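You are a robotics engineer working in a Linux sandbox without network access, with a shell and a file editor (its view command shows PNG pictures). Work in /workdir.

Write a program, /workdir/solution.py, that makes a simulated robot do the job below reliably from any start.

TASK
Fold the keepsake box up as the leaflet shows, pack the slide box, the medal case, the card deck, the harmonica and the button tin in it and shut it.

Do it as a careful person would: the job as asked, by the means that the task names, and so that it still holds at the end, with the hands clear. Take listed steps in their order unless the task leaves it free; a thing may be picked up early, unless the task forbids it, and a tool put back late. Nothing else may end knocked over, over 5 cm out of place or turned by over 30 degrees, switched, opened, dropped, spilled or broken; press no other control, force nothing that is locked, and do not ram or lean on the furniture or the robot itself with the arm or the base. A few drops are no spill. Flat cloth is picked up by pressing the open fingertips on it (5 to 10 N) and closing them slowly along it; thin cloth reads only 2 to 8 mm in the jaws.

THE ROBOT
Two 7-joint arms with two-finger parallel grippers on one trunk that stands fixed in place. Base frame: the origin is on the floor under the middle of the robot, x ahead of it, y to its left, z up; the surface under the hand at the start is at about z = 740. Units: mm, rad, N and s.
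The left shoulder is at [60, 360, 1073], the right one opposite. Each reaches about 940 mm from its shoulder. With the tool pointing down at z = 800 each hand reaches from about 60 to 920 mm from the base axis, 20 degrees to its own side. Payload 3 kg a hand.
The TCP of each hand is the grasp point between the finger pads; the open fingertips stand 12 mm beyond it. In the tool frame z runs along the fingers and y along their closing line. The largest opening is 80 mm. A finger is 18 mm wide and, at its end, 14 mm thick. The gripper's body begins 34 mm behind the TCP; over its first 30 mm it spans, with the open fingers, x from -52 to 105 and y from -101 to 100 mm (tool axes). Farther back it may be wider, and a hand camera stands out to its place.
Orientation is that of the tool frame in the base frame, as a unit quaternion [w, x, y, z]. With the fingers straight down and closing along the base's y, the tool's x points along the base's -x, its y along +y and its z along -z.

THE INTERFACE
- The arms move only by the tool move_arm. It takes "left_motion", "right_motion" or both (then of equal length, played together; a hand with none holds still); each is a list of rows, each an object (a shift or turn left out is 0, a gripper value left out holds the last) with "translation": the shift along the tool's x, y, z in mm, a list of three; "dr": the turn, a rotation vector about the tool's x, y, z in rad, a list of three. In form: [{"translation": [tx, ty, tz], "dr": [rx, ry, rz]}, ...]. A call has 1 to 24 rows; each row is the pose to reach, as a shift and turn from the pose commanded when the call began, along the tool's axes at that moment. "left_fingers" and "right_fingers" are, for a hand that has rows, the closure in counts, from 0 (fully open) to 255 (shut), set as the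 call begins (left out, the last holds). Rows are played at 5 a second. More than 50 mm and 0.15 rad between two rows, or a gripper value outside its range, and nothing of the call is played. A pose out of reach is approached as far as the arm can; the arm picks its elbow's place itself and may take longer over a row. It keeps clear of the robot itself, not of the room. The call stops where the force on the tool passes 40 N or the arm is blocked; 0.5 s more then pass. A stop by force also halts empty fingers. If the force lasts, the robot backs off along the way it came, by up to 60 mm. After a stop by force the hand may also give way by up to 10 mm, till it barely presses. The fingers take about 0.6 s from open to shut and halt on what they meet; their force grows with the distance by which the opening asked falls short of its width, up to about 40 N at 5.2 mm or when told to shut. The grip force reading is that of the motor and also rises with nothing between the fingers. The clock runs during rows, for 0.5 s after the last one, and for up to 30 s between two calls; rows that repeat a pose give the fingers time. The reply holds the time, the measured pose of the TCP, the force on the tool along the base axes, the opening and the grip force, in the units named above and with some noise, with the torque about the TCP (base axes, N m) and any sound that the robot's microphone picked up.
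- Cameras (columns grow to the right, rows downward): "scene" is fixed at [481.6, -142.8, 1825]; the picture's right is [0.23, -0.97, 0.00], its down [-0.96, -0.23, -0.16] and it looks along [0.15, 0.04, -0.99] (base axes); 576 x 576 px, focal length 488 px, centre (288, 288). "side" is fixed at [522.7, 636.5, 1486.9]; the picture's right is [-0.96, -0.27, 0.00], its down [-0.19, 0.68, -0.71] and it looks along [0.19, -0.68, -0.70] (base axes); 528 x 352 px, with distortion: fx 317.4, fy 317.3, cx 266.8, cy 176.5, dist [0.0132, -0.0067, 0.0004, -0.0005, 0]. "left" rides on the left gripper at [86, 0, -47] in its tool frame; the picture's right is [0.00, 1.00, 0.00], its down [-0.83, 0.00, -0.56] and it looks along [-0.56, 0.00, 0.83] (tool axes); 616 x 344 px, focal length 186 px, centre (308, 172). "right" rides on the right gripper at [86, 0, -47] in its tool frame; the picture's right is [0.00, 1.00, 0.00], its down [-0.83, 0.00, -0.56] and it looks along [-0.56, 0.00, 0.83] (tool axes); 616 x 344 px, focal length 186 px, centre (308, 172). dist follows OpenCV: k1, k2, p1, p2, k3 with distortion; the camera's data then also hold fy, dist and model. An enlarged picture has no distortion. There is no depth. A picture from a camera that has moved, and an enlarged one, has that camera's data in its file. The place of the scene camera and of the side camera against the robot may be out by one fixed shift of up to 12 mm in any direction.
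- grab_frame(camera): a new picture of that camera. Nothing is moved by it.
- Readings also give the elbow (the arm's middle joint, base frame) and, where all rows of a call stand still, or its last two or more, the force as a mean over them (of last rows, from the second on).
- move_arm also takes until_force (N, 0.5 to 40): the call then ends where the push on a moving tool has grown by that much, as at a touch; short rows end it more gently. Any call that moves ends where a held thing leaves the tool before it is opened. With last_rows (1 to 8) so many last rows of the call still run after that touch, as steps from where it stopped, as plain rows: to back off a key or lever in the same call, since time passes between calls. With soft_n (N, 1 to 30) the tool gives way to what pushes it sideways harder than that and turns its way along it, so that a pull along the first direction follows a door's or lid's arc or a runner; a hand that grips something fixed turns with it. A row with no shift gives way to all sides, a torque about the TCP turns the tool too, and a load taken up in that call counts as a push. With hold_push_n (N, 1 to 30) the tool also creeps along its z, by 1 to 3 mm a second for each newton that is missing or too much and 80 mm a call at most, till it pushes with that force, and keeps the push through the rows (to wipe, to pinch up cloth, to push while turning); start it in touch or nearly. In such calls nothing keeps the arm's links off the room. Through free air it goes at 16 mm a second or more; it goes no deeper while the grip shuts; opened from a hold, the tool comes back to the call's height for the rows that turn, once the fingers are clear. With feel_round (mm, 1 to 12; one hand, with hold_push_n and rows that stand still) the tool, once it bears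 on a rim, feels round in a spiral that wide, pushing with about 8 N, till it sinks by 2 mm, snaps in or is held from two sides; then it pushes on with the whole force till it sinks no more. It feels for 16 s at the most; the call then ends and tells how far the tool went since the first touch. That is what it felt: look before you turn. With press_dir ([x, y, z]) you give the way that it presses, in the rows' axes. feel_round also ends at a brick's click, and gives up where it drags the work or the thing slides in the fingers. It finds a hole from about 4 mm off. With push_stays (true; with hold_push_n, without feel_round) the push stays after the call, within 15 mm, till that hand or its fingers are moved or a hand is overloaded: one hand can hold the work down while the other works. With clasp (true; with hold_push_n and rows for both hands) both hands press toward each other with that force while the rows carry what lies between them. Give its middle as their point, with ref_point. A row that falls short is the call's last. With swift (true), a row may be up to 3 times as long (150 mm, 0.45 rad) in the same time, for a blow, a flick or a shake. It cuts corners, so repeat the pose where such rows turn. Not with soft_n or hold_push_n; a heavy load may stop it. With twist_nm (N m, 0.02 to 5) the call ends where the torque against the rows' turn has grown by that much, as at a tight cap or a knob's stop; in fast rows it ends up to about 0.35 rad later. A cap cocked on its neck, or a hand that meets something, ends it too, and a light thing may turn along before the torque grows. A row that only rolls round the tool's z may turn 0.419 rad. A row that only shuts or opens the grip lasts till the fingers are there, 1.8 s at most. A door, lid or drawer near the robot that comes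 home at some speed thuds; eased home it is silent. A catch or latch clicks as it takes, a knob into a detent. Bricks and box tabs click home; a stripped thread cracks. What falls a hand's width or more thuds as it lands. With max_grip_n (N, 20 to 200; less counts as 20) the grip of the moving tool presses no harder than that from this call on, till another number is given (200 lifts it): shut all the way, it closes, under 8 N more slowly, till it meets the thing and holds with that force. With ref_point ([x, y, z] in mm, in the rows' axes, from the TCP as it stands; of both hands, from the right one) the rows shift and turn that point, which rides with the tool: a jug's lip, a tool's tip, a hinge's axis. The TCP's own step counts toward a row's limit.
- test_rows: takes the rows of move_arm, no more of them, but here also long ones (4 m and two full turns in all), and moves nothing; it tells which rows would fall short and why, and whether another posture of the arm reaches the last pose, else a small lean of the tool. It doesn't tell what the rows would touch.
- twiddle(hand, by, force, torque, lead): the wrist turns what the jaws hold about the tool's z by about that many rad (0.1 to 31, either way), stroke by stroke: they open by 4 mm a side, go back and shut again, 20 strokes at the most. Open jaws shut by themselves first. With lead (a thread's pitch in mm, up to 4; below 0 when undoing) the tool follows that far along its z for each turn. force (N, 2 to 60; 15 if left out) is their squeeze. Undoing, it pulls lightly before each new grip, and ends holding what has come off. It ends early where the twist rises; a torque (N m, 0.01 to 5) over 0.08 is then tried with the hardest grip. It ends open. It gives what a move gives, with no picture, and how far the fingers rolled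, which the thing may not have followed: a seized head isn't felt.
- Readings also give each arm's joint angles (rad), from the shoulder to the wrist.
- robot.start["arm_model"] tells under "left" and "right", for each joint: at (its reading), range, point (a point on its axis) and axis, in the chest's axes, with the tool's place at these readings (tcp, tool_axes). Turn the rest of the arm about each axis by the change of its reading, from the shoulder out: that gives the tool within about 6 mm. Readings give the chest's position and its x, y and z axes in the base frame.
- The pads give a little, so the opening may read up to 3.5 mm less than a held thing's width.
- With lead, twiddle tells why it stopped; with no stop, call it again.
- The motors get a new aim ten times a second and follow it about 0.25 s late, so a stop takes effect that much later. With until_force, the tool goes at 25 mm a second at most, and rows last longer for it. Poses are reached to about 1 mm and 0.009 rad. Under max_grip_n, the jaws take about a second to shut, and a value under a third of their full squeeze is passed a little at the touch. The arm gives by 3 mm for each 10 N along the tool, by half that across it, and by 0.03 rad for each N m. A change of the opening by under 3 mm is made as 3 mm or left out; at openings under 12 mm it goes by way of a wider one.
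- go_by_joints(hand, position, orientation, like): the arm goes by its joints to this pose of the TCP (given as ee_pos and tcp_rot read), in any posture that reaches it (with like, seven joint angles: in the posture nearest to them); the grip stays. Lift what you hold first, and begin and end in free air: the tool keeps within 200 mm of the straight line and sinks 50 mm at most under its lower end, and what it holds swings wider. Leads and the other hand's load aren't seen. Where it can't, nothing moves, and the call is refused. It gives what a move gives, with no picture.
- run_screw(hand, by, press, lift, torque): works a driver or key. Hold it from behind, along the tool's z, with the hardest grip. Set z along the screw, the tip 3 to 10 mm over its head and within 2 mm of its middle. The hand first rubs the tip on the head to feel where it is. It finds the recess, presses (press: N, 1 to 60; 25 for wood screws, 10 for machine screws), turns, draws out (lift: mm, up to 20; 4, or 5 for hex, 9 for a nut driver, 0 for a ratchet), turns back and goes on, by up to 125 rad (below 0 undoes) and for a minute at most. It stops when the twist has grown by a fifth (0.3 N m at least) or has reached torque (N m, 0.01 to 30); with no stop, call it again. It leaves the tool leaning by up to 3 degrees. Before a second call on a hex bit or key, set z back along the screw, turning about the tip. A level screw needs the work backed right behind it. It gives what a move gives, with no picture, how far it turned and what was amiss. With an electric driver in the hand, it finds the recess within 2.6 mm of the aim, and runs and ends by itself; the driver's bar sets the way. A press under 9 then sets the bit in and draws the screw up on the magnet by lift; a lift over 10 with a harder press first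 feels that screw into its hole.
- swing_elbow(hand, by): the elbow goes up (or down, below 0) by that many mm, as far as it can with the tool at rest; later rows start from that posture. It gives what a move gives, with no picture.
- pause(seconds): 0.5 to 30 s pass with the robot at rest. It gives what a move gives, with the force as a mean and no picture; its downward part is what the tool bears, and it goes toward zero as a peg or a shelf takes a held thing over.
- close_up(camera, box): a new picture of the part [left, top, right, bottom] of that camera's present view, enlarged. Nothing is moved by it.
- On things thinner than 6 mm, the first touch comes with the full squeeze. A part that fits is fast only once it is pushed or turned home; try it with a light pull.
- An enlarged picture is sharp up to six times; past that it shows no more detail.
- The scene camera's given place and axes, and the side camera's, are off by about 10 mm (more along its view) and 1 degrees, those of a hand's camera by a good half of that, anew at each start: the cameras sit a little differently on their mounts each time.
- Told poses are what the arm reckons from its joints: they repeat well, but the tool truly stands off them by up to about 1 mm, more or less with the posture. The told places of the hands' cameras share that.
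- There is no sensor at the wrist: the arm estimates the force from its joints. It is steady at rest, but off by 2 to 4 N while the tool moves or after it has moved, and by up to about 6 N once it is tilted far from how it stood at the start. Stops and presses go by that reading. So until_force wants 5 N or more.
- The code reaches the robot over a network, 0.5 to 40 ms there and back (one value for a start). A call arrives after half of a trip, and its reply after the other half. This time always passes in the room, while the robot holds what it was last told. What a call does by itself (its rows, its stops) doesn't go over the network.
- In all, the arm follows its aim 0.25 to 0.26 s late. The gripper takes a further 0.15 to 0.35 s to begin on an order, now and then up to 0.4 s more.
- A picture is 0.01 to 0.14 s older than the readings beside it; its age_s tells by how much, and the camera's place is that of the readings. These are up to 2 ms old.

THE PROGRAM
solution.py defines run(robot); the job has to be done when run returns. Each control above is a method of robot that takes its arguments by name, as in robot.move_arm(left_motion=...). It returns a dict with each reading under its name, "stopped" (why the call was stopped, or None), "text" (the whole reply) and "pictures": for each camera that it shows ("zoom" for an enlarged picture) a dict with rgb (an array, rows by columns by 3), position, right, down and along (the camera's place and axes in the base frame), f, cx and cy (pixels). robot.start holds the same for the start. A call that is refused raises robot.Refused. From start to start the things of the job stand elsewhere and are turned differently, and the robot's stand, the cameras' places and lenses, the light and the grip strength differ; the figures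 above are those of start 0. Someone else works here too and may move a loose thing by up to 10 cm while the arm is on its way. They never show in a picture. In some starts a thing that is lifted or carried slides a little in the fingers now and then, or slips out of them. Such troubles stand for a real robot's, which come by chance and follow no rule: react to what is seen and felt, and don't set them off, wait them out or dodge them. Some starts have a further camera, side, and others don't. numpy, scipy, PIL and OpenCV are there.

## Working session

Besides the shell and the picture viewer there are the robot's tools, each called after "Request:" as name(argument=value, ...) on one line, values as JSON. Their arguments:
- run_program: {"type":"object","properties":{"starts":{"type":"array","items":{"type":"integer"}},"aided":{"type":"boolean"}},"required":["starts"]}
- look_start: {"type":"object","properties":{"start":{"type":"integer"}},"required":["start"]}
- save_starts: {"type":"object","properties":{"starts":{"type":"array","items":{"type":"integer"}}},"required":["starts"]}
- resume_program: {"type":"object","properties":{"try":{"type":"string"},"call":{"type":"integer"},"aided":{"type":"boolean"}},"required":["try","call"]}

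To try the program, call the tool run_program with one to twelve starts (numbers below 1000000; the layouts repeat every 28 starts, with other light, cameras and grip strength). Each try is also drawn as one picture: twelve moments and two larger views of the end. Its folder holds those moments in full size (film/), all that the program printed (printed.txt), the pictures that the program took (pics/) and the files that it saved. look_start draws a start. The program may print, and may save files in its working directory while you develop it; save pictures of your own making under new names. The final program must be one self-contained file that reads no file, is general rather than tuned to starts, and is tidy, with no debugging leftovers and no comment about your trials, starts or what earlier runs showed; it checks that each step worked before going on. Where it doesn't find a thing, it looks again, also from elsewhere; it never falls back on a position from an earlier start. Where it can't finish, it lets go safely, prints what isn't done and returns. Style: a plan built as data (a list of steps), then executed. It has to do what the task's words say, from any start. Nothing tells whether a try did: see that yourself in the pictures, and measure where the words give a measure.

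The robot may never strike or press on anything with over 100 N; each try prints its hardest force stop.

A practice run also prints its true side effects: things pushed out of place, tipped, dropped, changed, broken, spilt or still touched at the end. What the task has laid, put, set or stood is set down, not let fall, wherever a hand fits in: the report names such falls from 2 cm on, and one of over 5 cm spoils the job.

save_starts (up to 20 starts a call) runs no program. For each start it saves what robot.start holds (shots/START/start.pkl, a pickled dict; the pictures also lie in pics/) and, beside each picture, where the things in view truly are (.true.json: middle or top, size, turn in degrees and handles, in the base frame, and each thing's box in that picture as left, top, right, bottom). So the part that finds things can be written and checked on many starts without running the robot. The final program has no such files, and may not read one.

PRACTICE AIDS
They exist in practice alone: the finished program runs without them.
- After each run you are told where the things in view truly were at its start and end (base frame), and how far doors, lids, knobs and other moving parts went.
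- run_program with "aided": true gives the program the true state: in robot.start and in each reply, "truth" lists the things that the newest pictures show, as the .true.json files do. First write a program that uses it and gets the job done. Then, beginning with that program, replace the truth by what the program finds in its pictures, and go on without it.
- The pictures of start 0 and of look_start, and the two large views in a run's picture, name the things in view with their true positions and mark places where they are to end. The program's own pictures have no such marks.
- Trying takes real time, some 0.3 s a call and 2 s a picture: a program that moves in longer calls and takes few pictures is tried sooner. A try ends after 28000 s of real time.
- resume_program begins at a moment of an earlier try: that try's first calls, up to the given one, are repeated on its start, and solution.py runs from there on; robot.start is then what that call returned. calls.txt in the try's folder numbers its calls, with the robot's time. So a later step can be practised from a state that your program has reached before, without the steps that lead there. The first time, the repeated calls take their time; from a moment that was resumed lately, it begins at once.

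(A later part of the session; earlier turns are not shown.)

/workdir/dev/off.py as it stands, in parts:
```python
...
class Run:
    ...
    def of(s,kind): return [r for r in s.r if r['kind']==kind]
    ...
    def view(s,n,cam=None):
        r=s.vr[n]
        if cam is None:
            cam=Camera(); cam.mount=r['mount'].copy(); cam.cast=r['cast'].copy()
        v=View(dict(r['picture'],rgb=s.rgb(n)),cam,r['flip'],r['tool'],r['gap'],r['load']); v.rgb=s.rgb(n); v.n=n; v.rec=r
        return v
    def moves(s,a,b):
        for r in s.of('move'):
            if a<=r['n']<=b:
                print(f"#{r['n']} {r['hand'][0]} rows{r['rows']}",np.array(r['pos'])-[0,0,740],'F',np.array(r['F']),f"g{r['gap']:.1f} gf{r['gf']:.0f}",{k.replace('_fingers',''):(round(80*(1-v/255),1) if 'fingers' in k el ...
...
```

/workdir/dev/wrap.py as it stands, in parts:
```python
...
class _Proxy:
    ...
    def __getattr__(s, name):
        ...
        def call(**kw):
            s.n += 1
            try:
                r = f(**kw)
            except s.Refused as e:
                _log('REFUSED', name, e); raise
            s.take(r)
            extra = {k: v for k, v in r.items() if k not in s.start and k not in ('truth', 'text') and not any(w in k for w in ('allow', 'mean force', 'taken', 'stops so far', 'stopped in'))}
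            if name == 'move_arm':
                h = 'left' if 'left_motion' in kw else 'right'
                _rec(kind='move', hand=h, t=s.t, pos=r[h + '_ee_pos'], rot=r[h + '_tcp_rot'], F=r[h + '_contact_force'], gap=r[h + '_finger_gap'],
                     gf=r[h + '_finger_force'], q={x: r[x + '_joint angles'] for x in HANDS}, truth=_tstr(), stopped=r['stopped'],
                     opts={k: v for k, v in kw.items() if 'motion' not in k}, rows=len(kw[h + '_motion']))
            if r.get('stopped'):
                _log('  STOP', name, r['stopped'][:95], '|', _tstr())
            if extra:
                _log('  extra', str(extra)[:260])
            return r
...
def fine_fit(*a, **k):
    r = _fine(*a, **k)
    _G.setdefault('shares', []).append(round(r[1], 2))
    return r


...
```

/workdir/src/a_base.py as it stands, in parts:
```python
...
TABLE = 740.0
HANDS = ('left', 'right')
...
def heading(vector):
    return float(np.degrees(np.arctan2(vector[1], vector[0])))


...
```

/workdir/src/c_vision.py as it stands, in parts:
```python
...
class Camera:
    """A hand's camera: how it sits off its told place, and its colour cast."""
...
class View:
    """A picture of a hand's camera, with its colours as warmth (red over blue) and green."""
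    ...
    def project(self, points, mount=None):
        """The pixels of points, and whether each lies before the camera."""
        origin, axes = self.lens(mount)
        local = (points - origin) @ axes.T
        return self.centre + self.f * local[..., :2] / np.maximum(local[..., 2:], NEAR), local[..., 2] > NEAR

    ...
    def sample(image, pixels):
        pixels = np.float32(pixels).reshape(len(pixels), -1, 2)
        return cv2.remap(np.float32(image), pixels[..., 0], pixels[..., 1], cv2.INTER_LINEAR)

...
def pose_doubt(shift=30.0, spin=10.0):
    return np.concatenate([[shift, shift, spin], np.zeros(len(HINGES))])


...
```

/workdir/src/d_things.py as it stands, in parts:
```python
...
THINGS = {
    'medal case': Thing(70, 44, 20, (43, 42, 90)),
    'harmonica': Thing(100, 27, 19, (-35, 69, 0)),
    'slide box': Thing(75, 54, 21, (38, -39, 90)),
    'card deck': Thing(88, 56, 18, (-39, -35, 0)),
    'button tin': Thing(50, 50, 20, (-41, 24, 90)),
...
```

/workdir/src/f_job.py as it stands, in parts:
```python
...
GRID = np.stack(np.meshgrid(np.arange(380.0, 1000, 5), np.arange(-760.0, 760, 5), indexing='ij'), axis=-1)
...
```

View /workdir/runs/081_start3/film.png

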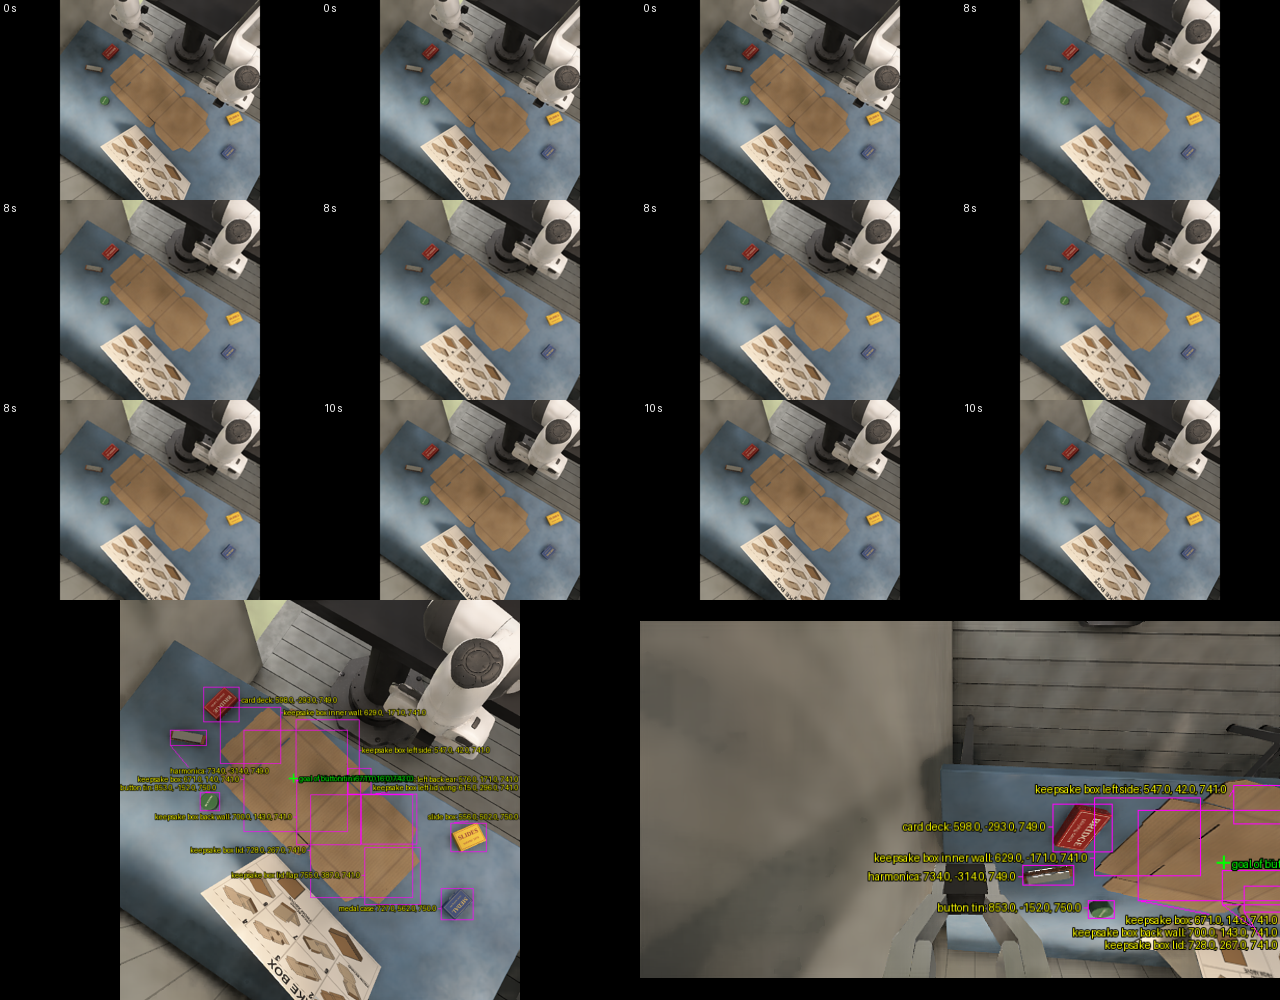

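```bash
cd /workdir; sed -i "s/'stops so far', 'stopped in'/'stops so far', 'stopped in', 'still pressing'/" dev/wrap.py; cat > tmp/a.py <<'E'
import sys; sys.path.insert(0,'/workdir/dev')
from off import *
R=Run('081_start10'); R.moves(330,348)
R=Run('081_start3'); R.moves(7,9)
for s in range(14):
    S=pickle.load(open(f'/workdir/shots/{s}/start.pkl','rb'))
    tr={t['name']:t for t in json.load(open(f'/workdir/shots/{s}/pics/000_scene.true.json'))['things']}
    bare=np.zeros(GRID.shape[:2],bool)
    G=np.stack(np.meshgrid(np.arange(380.0, 1200, 5), np.arange(-1000.0, 1000, 5), indexing='ij'), axis=-1); bare=np.zeros(G.shape[:2],bool)
    for h in HANDS:
        w,x,y,z=S[h+'_tcp_rot']
        v=View(S['pictures'][h],Camera(),np.eye(3),(np.array(S[h+'_ee_pos']),Rotation.from_quat([x,y,z,w]).as_matrix()),80)
        px,seen=v.project(np.insert(G,2,TABLE,axis=-1)); bare|=seen&(v.sample(v.table,px)>.9)
    n,lab,st,_=cv2.connectedComponentsWithStats(np.uint8(bare)); b=lab==1+st[1:,4].argmax()
    ys=G[0,b.sum(0)>20,1]; xs=G[b.sum(1)>30,0,0]
    iy=[tr[n]['centre'][1] for n in THINGS if n in tr]
    print(s,'x',xs[0],xs[-1],'y',ys[0],ys[-1],'items y',min(iy),max(iy),'hands',np.array(S['right_ee_pos']).round(),np.array(S['left_ee_pos']).round())
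E
python3 tmp/a.py; grep -h "press_over\|GAVE" runs/081_start0/log.txt runs/081_start5/log.txt | head; grep -n "side" runs/046*/printed.txt | cut -c1-400 | head
```

```text
#330 r rows4 [742.7 -33.   48.9] F [-1.2  1.2 -2. ] g0.0 gf19 {} T 600 -29 0 FS=69 
#331 r rows11 [676.8 -31.9  55.3] F [3.6 0.6 0.8] g0.0 gf18 {} T 599 -29 0 FS=127 
#332 r rows3 [675.2 -32.   53.3] F [1.  0.7 5.1] g0.0 gf19 {} T 599 -29 0 FS=128 
#333 r rows3 [673.6 -31.8  51.4] F [-1.2  0.7  6.9] g0.0 gf19 {} T 599 -29 0 FS=131 
#334 r rows3 [671.5 -31.7  48.7] F [-4.2 -0.1  9.7] g0.0 gf19 {} T 599 -29 0 FS=134 
#335 r rows3 [669.9 -31.7  47. ] F [-4.9  0.9 12.8] g0.0 gf19 {} T 599 -29 0 FS=137 ffe=-2 fbe=-3 
#336 r rows3 [668.3 -31.8  45.4] F [-4.4  1.4 15.2] g0.0 gf18 {} T 599 -29 0 FS=140 ffe=-6 fbe=-6 
#337 r rows3 [667.4 -31.8  43.9] F [-7.5  1.4 18.2] g0.0 gf19 {} T 599 -29 0 FS=142 ffe=-11 fbe=-11 
#338 r rows3 [666.1 -31.8  42.3] F [-7.8  1.1 20.4] g0.0 gf19 {} T 599 -29 0 FS=144 ffe=-16 fbe=-16 
#339 r rows3 [664.9 -31.9  40.7] F [-8.2  1.5 22. ] g0.0 gf19 {} T 599 -29 0 FS=146 ffe=-21 fbe=-22 
#340 r rows3 [664.1 -31.7  39.3] F [-8.9  0.9 23.7] g0.0 gf19 {} T 599 -29 0 FS=148 ffe=-26 fbe=-27 
#341 r rows3 [663.8 -31.7  38.2] F [-11.    1.6  25.2] g0.0 gf19 {} T 599 -29 0 FS=150 ffe=-31 fbe=-31 
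#342 r rows3 [663.1 -32.   37.2] F [-9.1  2.4 24.3] g0.0 gf18 {} T 599 -29 0 FS=151 ffe=-37 fbe=-37 
#343 r rows3 [662.4 -31.8  35.4] F [-9.3  2.2 23.7] g0.0 gf19 {} T 599 -29 0 FS=154 ffe=-46 fbe=-46 
#344 r rows3 [660.8 -31.8  32.1] F [-11.1   2.   22.7] g0.0 gf19 {} T 599 -29 0 FS=158 ffe=-60 fbe=-60 
#345 r rows3 [660.2 -31.8  29.6] F [-11.8   1.4  21.1] g0.0 gf20 {} T 599 -29 0 FS=162 ffe=-74 fbe=-74 
#347 r rows18 [723.8 -32.3  63.9] F [-2.7  1.4  4.4] g0.0 gf19 {} T 602 -30 0 FS=83 ffe=-42 fbe=-42 
#348 r rows2 [725.  -33.  106.9] F [1.2 0.2 0.1] g0.0 gf19 {} T 602 -30 0 FS=83 ffe=-42 fbe=-42 
#7 r rows8 [ 454.9 -489.8  230.3] F [-1.5  6.8  1. ] g0.0 gf0 {} T 671 14 -13  STOP
#8 r rows1 [ 454.2 -491.2  227.3] F [-1.2  8.2 -0.2] g0.0 gf0 {} T 671 14 -13  STOP
#9 r rows1 [ 453.4 -491.8  226.6] F [-0.8 10.3  1.6] g0.0 gf0 {} T 671 14 -13  STOP
0 x 490.0 1195.0 y -685.0 605.0 items y -497.0 346.0 hands [ 512. -409. 1075.] [519.  47. 994.]
1 x 520.0 1195.0 y -640.0 680.0 items y -409.0 401.0 hands [ 268. -587. 1090.] [ 610.  216. 1059.]
2 x 450.0 1185.0 y -740.0 575.0 items y -518.0 324.0 hands [ 516. -354.  978.] [ 560.  142. 1012.]
3 x 500.0 1195.0 y -570.0 85.0 items y -314.0 562.0 hands [ 520. -134.  994.] [ 584.  340. 1020.]
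4 x 445.0 1155.0 y -635.0 655.0 items y -417.0 497.0 hands [ 482. -208. 1068.] [575. 222. 986.]
5 x 440.0 1165.0 y -680.0 610.0 items y -476.0 371.0 hands [ 460. -252.  985.] [ 478.   82. 1041.]
6 x 445.0 1185.0 y -640.0 -85.0 items y -488.0 487.0 hands [ 474. -262. 1015.] [ 488.  161. 1019.]
7 x 405.0 1190.0 y -645.0 685.0 items y -418.0 461.0 hands [ 531. -271.  995.] [652. 244. 986.]
8 x 490.0 1195.0 y -625.0 705.0 items y -421.0 524.0 hands [ 452. -248.  976.] [ 548.  239. 1016.]
9 x 380.0 1195.0 y -710.0 680.0 items y -513.0 366.0 hands [ 457. -304. 1039.] [ 605.  118. 1078.]
10 x 450.0 1175.0 y -655.0 665.0 items y -503.0 464.0 hands [ 510. -304. 1005.] [ 564.  133. 1039.]
11 x 500.0 1195.0 y -635.0 660.0 items y -432.0 471.0 hands [ 501. -213. 1067.] [ 539.  169. 1063.]
12 x 445.0 1155.0 y -640.0 645.0 items y -398.0 421.0 hands [ 602. -287. 1023.] [ 514.  179. 1015.]
13 x 495.0 1195.0 y -595.0 995.0 items y -458.0 505.0 hands [ 531. -288. 1042.] [ 655.  215. 1025.]
#325 424s  > press_over right 160
#343 452s  < press_over T 611 -28 0 FS=83 ffe=-42 fbe=-43
#349 457s  > press_over right 164
#367 487s  < press_over T 616 -28 1 FS=83 ffe=-45 fbe=-45
#373 492s  > press_over right 168
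#392 521s  < press_over T 616 -28 1 FS=83 ffe=-45 fbe=-45
#398 526s GAVE UP the far side leans out
#305 409s  > press_over right 160
#323 438s  < press_over T 592 -31 -1 FS=83 ffe=-42 fbe=-42
#329 442s  > press_over right 164
6:right side ['137:135 5,-1', '142:136 5,2', '147:138 7,4', '152:141 9,6', '157:143 10,9', '162:146 11,21', '167:149 11,24', '172:146 1,7', '177:150 -3,34'] 162.0 rest 95.2 635 -34 741 -2 0 | Rside=95 Rfrontear=-40 Rbackear=-40 Lbackear=-7
11:left side ['137:135 1,1', '142:138 1,3', '147:141 4,6', '152:144 5,11', '157:146 6,13', '162:148 8,17', '167:149 6,20', '172:148 1,8', '177:152 -2,34'] 161.8 rest 95.7 634 -34 742 -1 0 | Lside=96 Lbackear=-41 Lfrontear=-41 Rbackear=-40
12:#39 snap [634.0, -34.0, 742.0] -1.0 0 {'left side': 95.7, 'left back ear': -41.4, 'left front ear': -41.1, 'right back ear': -40.4}
```

```bash
cd /workdir; cat > tmp/a.py <<'E'
import sys; sys.path.insert(0,'/workdir/dev')
from off import *
for s in (0,5,10,12):
    R=Run(f'081_start{s}'); ask={}; X=[]; shut=[]
    for r in R.of('move'):
        h=r['hand']; k=h+'_fingers'
        if k in r['opts']: ask[h]=80*(1-r['opts'][k]/255)
        if ask.get(h)==0 and r['gap']<0.5 and h==('left' if s==12 else 'right'): shut.append(r['gf'])
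        if ask.get(h,0)>20 and r['gf']>3 and r['gap']-ask[h]>1: X.append((r['gap']-ask[h],r['gf']))
    X=np.array(X); g=np.median(X[:,1]/X[:,0]); print(s,len(X),np.polyfit(X[:,0],X[:,1],1).round(2).tolist(),round(g,2),'shut',np.median(shut),np.std(shut).round(2),'ratio',round(np.median(shut)/g,2))
R=Run('081_start10'); R.moves(46,61); R.moves(71,80); R.moves(89,99)
E
python3 tmp/a.py; for s in 0 5; do grep "climb\|sweep\|STOP\|CHEAT\|measure.*|.*=" runs/081_start$s/log.txt | grep -v " > " | cut -c1-150 | head -34; done
```

```text
0 44 [3.12, 0.81] 3.49 shut 31.0 0.32 ratio 8.88
5 47 [2.41, 0.13] 2.46 shut 20.5 0.3 ratio 8.32
10 46 [2.38, -0.1] 2.39 shut 18.7 1.56 ratio 7.83
12 20 [2.82, -0.26] 2.84 shut 22.4 0.21 ratio 7.9
#46 r rows3 [503.6 -34.9  18.4] F [ 0.1 -1.   0.1] g79.7 gf0 {'right': 80.0} T 622 -43 -4  
#47 r rows2 [503.8 -34.8  13.9] F [-0.4 -2.1  2. ] g79.7 gf0 {} T 622 -43 -4  
#48 r rows2 [503.8 -34.8  13.9] F [-1.  -2.8  4.3] g79.7 gf0 {} T 622 -43 -4  
#49 r rows4 [506.  -34.8  14. ] F [-2.6 -1.8  5.8] g72.6 gf0 {'right': 72.5} T 622 -43 -4  
#50 r rows2 [506.  -34.8  13.9] F [-4.9 -3.  13.5] g72.6 gf0 {} T 622 -43 -4  
#51 r rows2 [506.  -34.8  13.9] F [-5.5 -2.1 21.9] g72.6 gf0 {} T 622 -43 -4  
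#52 r rows2 [506.1 -34.8  13.9] F [-4.2 -2.4 25.8] g72.6 gf0 {} T 622 -43 -4  
#53 r rows3 [505.9 -34.8  13.9] F [-3.9 -2.2 25.9] g72.1 gf9 {'right': 68.4} T 622 -43 -4  
#54 r rows3 [506.2 -34.8  15.1] F [-7.6 -1.7 20.8] g71.8 gf9 {} T 622 -43 -4 NS=2 
#55 r rows3 [506.2 -34.8  15. ] F [-6.5 -1.5 23.6] g71.8 gf14 {'right': 65.6} T 622 -43 -4 NS=2 
#56 r rows3 [507.1 -34.8  16.6] F [-4.   1.1 24.8] g71.6 gf14 {} T 622 -43 -4 NS=6 
#57 r rows3 [507.8 -35.1  18.3] F [-4.7  1.2 23.9] g71.3 gf14 {} T 622 -43 -4 NS=10 
#58 r rows3 [508.7 -35.4  20.2] F [-6.2 -0.2 27. ] g71.0 gf13 {} T 622 -43 -4 NS=14 
#59 r rows3 [510.1 -35.2  22.2] F [-4.6  1.2 25.3] g70.5 gf12 {} T 622 -43 -4 NS=18 
#60 r rows3 [512.8 -35.7  23.9] F [-1.   2.6 25.1] g64.5 gf0 {} T 621 -43 -4 NS=3 
#61 r rows3 [512.4 -35.1  24.3] F [-6.6  0.7 28.2] g67.8 gf0 {'right': 70.6} T 621 -43 -4 NS=3 
#71 r rows3 [503.4 -36.8  17.8] F [-0.6  0.9 -0.8] g79.9 gf0 {'right': 80.0} T 621 -44 -4 NS=3 
#72 r rows2 [503.9 -36.4  14. ] F [-1.2  0.6  1.9] g79.9 gf0 {} T 621 -44 -4 NS=3 
#73 r rows2 [504.  -36.5  14. ] F [-2.7 -0.9  7.3] g79.9 gf0 {} T 621 -44 -4 NS=3 
#74 r rows4 [506.  -36.1  14. ] F [-3.4  0.7  6.7] g73.4 gf2 {'right': 72.5} T 621 -44 -4 NS=3 
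#75 r rows2 [506.  -36.1  13.9] F [-5.5 -0.6 13.6] g73.4 gf2 {} T 621 -44 -4 NS=3 
#76 r rows2 [506.1 -36.1  13.9] F [-6.2  0.5 22.1] g73.7 gf2 {} T 621 -44 -4 NS=3 
#77 r rows2 [506.1 -36.1  13.9] F [-4.1  1.1 24. ] g73.7 gf2 {} T 621 -44 -4 NS=3 
#78 r rows3 [505.8 -36.1  13.9] F [-4.4 -0.4 26. ] g72.9 gf8 {'right': 69.3} T 621 -44 -4 NS=3 
#79 r rows3 [506.2 -36.1  14.9] F [-7.3 -1.1 21.4] g72.6 gf8 {} T 621 -44 -4 NS=5 
#80 r rows3 [506.2 -36.7  15.1] F [-1.   0.2 -1.4] g69.4 gf0 {'right': 65.9} T 627 -44 -4 NS=5 STOP
#89 r rows3 [509.6 -36.1  17.4] F [-0.2  0.8 -0.6] g79.9 gf0 {'right': 80.0} T 627 -44 -4 NS=5 
#90 r rows2 [509.8 -36.7  13.9] F [-1.3  0.5  2.7] g79.9 gf0 {} T 627 -44 -4 NS=5 
#91 r rows2 [509.8 -36.7  13.9] F [-2.9 -0.5  6.6] g79.9 gf0 {} T 627 -44 -4 NS=5 
#92 r rows4 [511.4 -35.7  14.1] F [-3.4  0.9  6.5] g72.9 gf3 {'right': 72.5} T 627 -43 -4 NS=5 
#93 r rows2 [511.4 -35.7  14. ] F [-7.9 -0.6 16.5] g72.9 gf2 {} T 627 -43 -4 NS=5 
#94 r rows2 [511.5 -35.7  14. ] F [-4.8  0.  22.2] g72.9 gf2 {} T 627 -43 -4 NS=5 
#95 r rows2 [511.5 -35.7  14. ] F [-5.5 -0.7 24.8] g72.9 gf2 {} T 627 -43 -4 NS=5 
#96 r rows3 [511.2 -35.7  14. ] F [-3.2  0.2 23.8] g72.4 gf9 {'right': 69.0} T 627 -43 -4 NS=5 
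#97 r rows3 [511.7 -35.7  14.6] F [-4.7  0.5 21.2] g72.1 gf8 {} T 627 -43 -4 NS=6 
#98 r rows3 [511.2 -35.6  14.6] F [-6.8  1.6 24.7] g70.2 gf13 {'right': 64.9} T 627 -43 -4 NS=6 
#99 r rows3 [513.2 -35.2  16.8] F [-1.4  0.3  4.9] g79.1 gf0 {} T 634 -43 -4 NS=5 STOP
#48 67s   STOP move_arm stopped in row 6 (left hand): the force on the tool changed by as much as was asked; the comman | T 678 -171 12 
#61 84s   STOP move_arm stopped in row 6 (left hand): the force on the tool changed by as much as was asked; the comman | T 678 -171 12 
#73 97s   CHEAT ['y']
#95 130s   STOP move_arm stopped in row 1 (right hand): the force on the tool passed its limit at 40 N (the readings are | T 682 -170 12 NS=8
#103 137s   measure ok [0.74, 0.74, 0.74] 0.5s at 681 -176 12.0 err 0.3 -4.7 0.0 | NS=9/8
#103 137s   CHEAT ['y']
#128 179s  < climb T 687 -169 13 NS=25
#136 186s   measure ok [0.83, 0.89] 0.3s at 687 -174 12.6 err 0.9 -4.9 0.6 | NS=30/25 nfe=-16/0 nbe=-2/0
#136 186s   CHEAT ['y', 'near front ear']
#152 208s  < sweep 124 T 718 -154 16 NS=25
#160 215s   measure ok [0.66, 0.81, 0.81] 0.6s at 717 -160 16.3 err 2.0 -5.0 0.3 | NS=27/25 nfe=-20/0
#160 215s   CHEAT ['y', 'near front ear']
#166 220s   measure ok [0.89] 0.1s at 717 -160 16.3 err 1.7 -5.2 0.3 | NS=27/25 nbe=3/0
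#166 220s   CHEAT ['y']
#184 244s  < sweep 124 T 722 -154 16 NS=70
#192 250s   measure ok [0.82, 0.83, 0.82] 0.5s at 719 -162 15.6 err 1.5 -5.5 -0.4 | NS=72/70 nbe=4/0
#192 250s   CHEAT ['y']
#195 254s   measure ok [1.0] 0.0s at 716 -160 15.5 err -2.3 -3.7 -0.5 | NS=74/70 nbe=4/0
#195 254s   CHEAT ['y']
#205 269s   measure ok [1.0] 0.0s at 607 -35 -0.5 err -1.5 -3.1 0.5 | NS=73/70 nbe=4/0
#205 269s   CHEAT ['y']
#211 274s   measure ok [0.93] 0.1s at 609 -37 -0.5 err 0.7 -4.7 0.5 | NS=71/70 nbe=3/nan
#211 274s   CHEAT ['y']
#231 301s  < climb T 606 -31 -1 NS=70 FS=10
#240 309s   measure ok [0.94] 0.1s at 601 -38 -1.0 err 0.5 -5.8 -0.0 | NS=70/70 nbe=3/0 FS=9/10 fbe=1/0
#240 309s   CHEAT ['y']
#267 353s  < climb T 597 -31 -1 NS=69 FS=32
#275 360s   measure ok [0.95] 0.1s at 592 -39 -1.8 err 0.2 -5.4 0.2 | NS=71/69 nbe=2/0 FS=30/32
#275 360s   CHEAT ['y']
#291 382s  < sweep 124 T 589 -33 -2 NS=69 FS=69
#299 389s   measure ok [0.96] 0.2s at 588 -39 -2.4 err -0.8 -5.4 -0.4 | NS=73/69 FS=67/69 fbe=6/0
#299 389s   CHEAT ['y']
#302 392s   measure ok [0.97] 0.0s at 587 -37 -2.1 err -1.9 -2.8 -0.1 | NS=73/69 FS=67/69 fbe=6/0
#312 404s   measure ok [0.97] 0.0s at 607 -30 -0.2 err -1.8 -3.4 -0.2 | NS=73/70 FS=67/69 fbe=6/nan
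#96 131s  < climb T 609 -96 -5 NS=14
#104 139s   measure ok [0.96] 0.1s at 607 -101 -5.3 err -0.4 -4.2 -0.3 | NS=14/14
#104 139s   CHEAT ['y']
#121 168s   STOP move_arm stopped in row 3 (right hand): the force on the tool passed its limit at 43 N (the readings are | T 610 -96 -5 NS=20
#129 175s   measure ok [0.94] 0.2s at 609 -101 -5.2 err 0.5 -5.0 -0.2 | NS=20/20
#129 175s   CHEAT ['y']
#152 214s  < climb T 610 -96 -5 NS=31
#160 221s   measure ok [0.98] 0.1s at 608 -101 -5.2 err 0.1 -3.3 -0.2 | NS=32/31
#160 221s   CHEAT ['y']
#176 242s  < sweep 124 T 610 -100 -5 NS=70
#184 248s   measure ok [0.94] 0.1s at 609 -104 -4.9 err -0.3 -4.1 0.1 | NS=71/69 nbe=-1/0
#184 248s   CHEAT ['y']
#187 251s   measure ok [1.0] 0.0s at 608 -104 -4.8 err -0.7 -4.5 0.2 | NS=71/69 nbe=-1/0
#187 251s   CHEAT ['y']
#197 264s   measure ok [1.0] 0.0s at 600 -34 0.1 err 0.1 -4.0 0.1 | NS=71/69 nbe=-1/0
#197 264s   CHEAT ['y']
#203 269s   measure ok [0.96] 0.1s at 600 -34 0.0 err 0.4 -4.2 0.0 | NS=71/69
#203 269s   CHEAT ['y']
#226 304s  < climb T 603 -29 0 NS=69 FS=5
#235 312s   measure ok [0.94] 0.1s at 598 -36 -0.5 err 0.9 -4.7 -0.5 | NS=71/69 FS=4/5
#235 312s   CHEAT ['y']
#259 352s  < climb T 595 -31 0 NS=69 FS=26
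#267 359s   measure ok [0.96] 0.2s at 593 -36 -0.8 err 0.6 -3.9 0.2 | NS=70/69 FS=25/26
#267 359s   CHEAT ['y']
#284 381s  < sweep 124 T 589 -31 -1 NS=69 FS=70
#292 388s   measure ok [0.96] 0.1s at 588 -36 -1.1 err -0.7 -4.9 -0.1 | NS=72/69 FS=69/70 fbe=2/0
#292 388s   CHEAT ['y']
#297 398s   measure ok [0.93] 0.0s at 589 -31 -1.0 err -0.4 -0.0 0.0 | NS=71/69 FS=70/70
#305 409s   measure ok [0.95] 0.1s at 588 -35 -0.9 err -0.9 -4.2 0.1 | NS=72/nan FS=68/70 ffe=4/0 fbe=-2/0
#305 409s   CHEAT ['y']
#329 442s   measure ok [0.96] 0.1s at 590 -35 -0.8 err -1.9 -4.1 0.2 | NS=73/nan FS=81/83 ffe=4/-42 fbe=-42/-42
#329 442s   CHEAT ['y', 'far front ear']
#351 473s   measure ok [0.94] 0.1s at 592 -36 -0.6 err -1.4 -4.2 -0.6 | NS=74/nan FS=82/83 ffe=-36/-44 fbe=-43/-45
#351 473s   CHEAT ['y', 'far front ear']
```

```bash
cd /workdir; grep -h tuned runs/081_start{0,5}/log.txt | cut -c1-170; cat > tmp/a.py <<'E'
import sys; sys.path.insert(0,'/workdir/dev')
from off import *
np.set_printoptions(precision=2)
for s in (0,5,12,10):
    R=Run(f'081_start{s}'); steps={r['number']:r['n'] for r in R.of('step')}
    m=R.of('measure')[0]; ns=[n for n in sorted(R.vr) if steps[2]<n<=steps[3]]+m['views']
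    cam=Camera(); cam.cast=R.vr[ns[-1]]['cast']; cam.mount=R.vr[ns[-1]]['mount'].copy()
    vs=[R.view(n,cam) for n in ns]; tr=np.nan_to_num(m['true'])
    for v in vs:
        st,sh=fine_fit([v],tr,pose_doubt()); print(s,v.n,v.rec['tool'][0].round(),round(heading(-v.rec['tool'][1][:,0])),'err',st[:3]-tr[:3],round(sh,2))
    print('  mount',cam.mount)
    st=tr
    for i in range(3): st,sh=fine_fit(vs,st,pose_doubt(),cam)
    print('  all: ',cam.mount,st[:3]-tr[:3],sh)
    for v in vs:
        s2,sh=fine_fit([v],tr,pose_doubt()); print('     ',v.n,'err',s2[:3]-tr[:3],round(sh,2))
E
python3 tmp/a.py
```

```text
#19 23s   tuned left [0.97, 0.97, 0.97] at 679 -172 11.8 err 0.7 -1.2 -0.2 |  mount [3.67, 3.02, -6.77, -0.39, 0.31, -0.59] cast [0.05, -0.02]
#32 43s   tuned right [0.99, 0.99, 0.99] at 678 -173 11.7 err -0.4 -2.0 -0.3 |  mount [-2.68, 4.81, -0.13, -0.03, -0.23, -0.32] cast [-0.05, -0.01]
#19 22s   tuned left [0.97, 0.97, 0.97] at 604 -97 -5.5 err -0.4 0.5 0.5 |  mount [1.53, -7.76, -5.88, -0.12, -0.1, 0.47] cast [0.02, 0.01]
#32 41s   tuned right [0.97, 0.97, 0.97] at 603 -98 -5.6 err -1.0 -1.2 0.4 |  mount [-2.63, 2.98, -3.78, 0.54, -0.41, -0.03] cast [-0.06, 0.02]
0 23 [642. -98. 971.] 0 err [-0.41 -2.15 -0.28] 0.99
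0 26 [ 666. -112.  890.] -75 err [-0.07 -2.39 -0.22] 1.0
0 29 [ 658. -319.  868.] 0 err [-0.64 -1.65 -0.27] 0.94
0 32 [ 705. -300.  890.] 75 err [-0.31 -1.89 -0.27] 1.0
0 70 [ 745. -161.  833.] 101 err [ 0.56 -4.78 -0.2 ] 0.97
0 73 [ 583. -192.  824.] 102 err [ 0.91 -2.53 -0.24] 0.81
  mount [-2.68  4.81 -0.13 -0.03 -0.23 -0.32]
  all:  [-1.41  4.54 -0.47  0.04 -0.04 -0.34] [-0.43 -1.99 -0.38] 0.9819168173598554
      23 err [-0.47 -2.7  -0.37] 0.99
      26 err [ 0.04 -2.19 -0.34] 0.99
      29 err [-0.59 -1.39 -0.34] 0.94
      32 err [-0.48 -1.81 -0.38] 1.0
      70 err [-0.26 -3.26 -0.36] 1.0
      73 err [-0.25 -0.94 -0.33] 1.0
5 23 [592. -15. 970.] 0 err [-1.25 -1.43  0.43] 0.99
5 26 [610. -36. 891.] -75 err [-0.65 -1.84  0.61] 0.94
5 29 [ 539. -231.  869.] 0 err [-1.04 -1.01  0.4 ] 0.96
5 32 [ 591. -226.  889.] 75 err [-0.9  -1.13  0.44] 0.95
5 70 [ 671. -106.  833.] 84 err [-0.24 -2.6   0.48] 0.95
5 73 [507. -89. 824.] 85 err [-0.18 -3.01  0.34] 0.97
  mount [-2.63  2.98 -3.78  0.54 -0.41 -0.03]
  all:  [-1.56  2.62 -3.75  0.65 -0.26 -0.09] [-0.74 -1.06  0.31] 0.9556650246305419
      23 err [-1.05 -1.47  0.32] 0.98
      26 err [-0.32 -2.07  0.57] 0.93
      29 err [-0.65 -0.65  0.28] 0.93
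      32 err [-0.95 -0.94  0.31] 0.96
      70 err [-0.68 -0.87  0.29] 0.95
      73 err [-0.45 -1.2   0.27] 0.97
12 23 [700.  74. 971.] 0 err [-1.33  1.96  0.21] 0.99
12 26 [714.  56. 889.] -75 err [-1.22  1.54  0.26] 1.0
12 29 [ 642. -138.  870.] 0 err [-1.1   2.42  0.21] 0.95
12 32 [ 693. -134.  890.] 75 err [-1.08  1.99  0.23] 1.0
12 70 [774. -11. 835.] 83 err [-0.58  6.    0.12] 0.99
12 73 [611.   7. 823.] 83 err [-0.79  5.19  0.25] 1.0
  mount [ 1.37  4.1  -1.8   0.08 -0.19  0.03]
  all:  [ 1.87  4.75 -1.31 -0.04 -0.1   0.01] [-0.91  2.35  0.29] 0.9850498338870431
      23 err [-1.05  2.21  0.28] 1.0
      26 err [-0.96  0.89  0.39] 0.93
      29 err [-0.86  2.45  0.3 ] 0.95
      32 err [-1.07  2.35  0.31] 1.0
      70 err [-0.8   3.6   0.25] 1.0
      73 err [-0.76  2.83  0.28] 1.0
10 23 [608.  38. 970.] 0 err [ 0.15 -0.6  -0.28] 1.0
10 26 [627.  16. 890.] -75 err [ 0.12 -0.93 -0.34] 0.99
10 29 [ 562. -179.  869.] 0 err [ 0.12 -0.28 -0.32] 0.94
10 32 [ 613. -173.  890.] 75 err [ 0.29 -0.54 -0.35] 1.0
10 42 [692. -49. 835.] 86 err [-0.09 -0.63 -0.28] 1.0
10 45 [526. -36. 822.] 86 err [ 0.82 -0.96 -0.29] 1.0
  mount [ 3.28 -0.57  8.22  0.05 -0.89 -0.51]
  all:  [ 3.61 -0.71  8.11  0.07 -0.84 -0.5 ] [ 0.08 -0.62 -0.33] 0.9866666666666667
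      23 err [ 0.12 -0.78 -0.29] 1.0
      26 err [ 0.1  -0.88 -0.36] 1.0
      29 err [ 0.07 -0.21 -0.33] 0.95
      32 err [ 0.22 -0.59 -0.37] 1.0
      42 err [-0.16 -0.13 -0.32] 1.0
      45 err [ 0.63 -0.67 -0.3 ] 1.0
```

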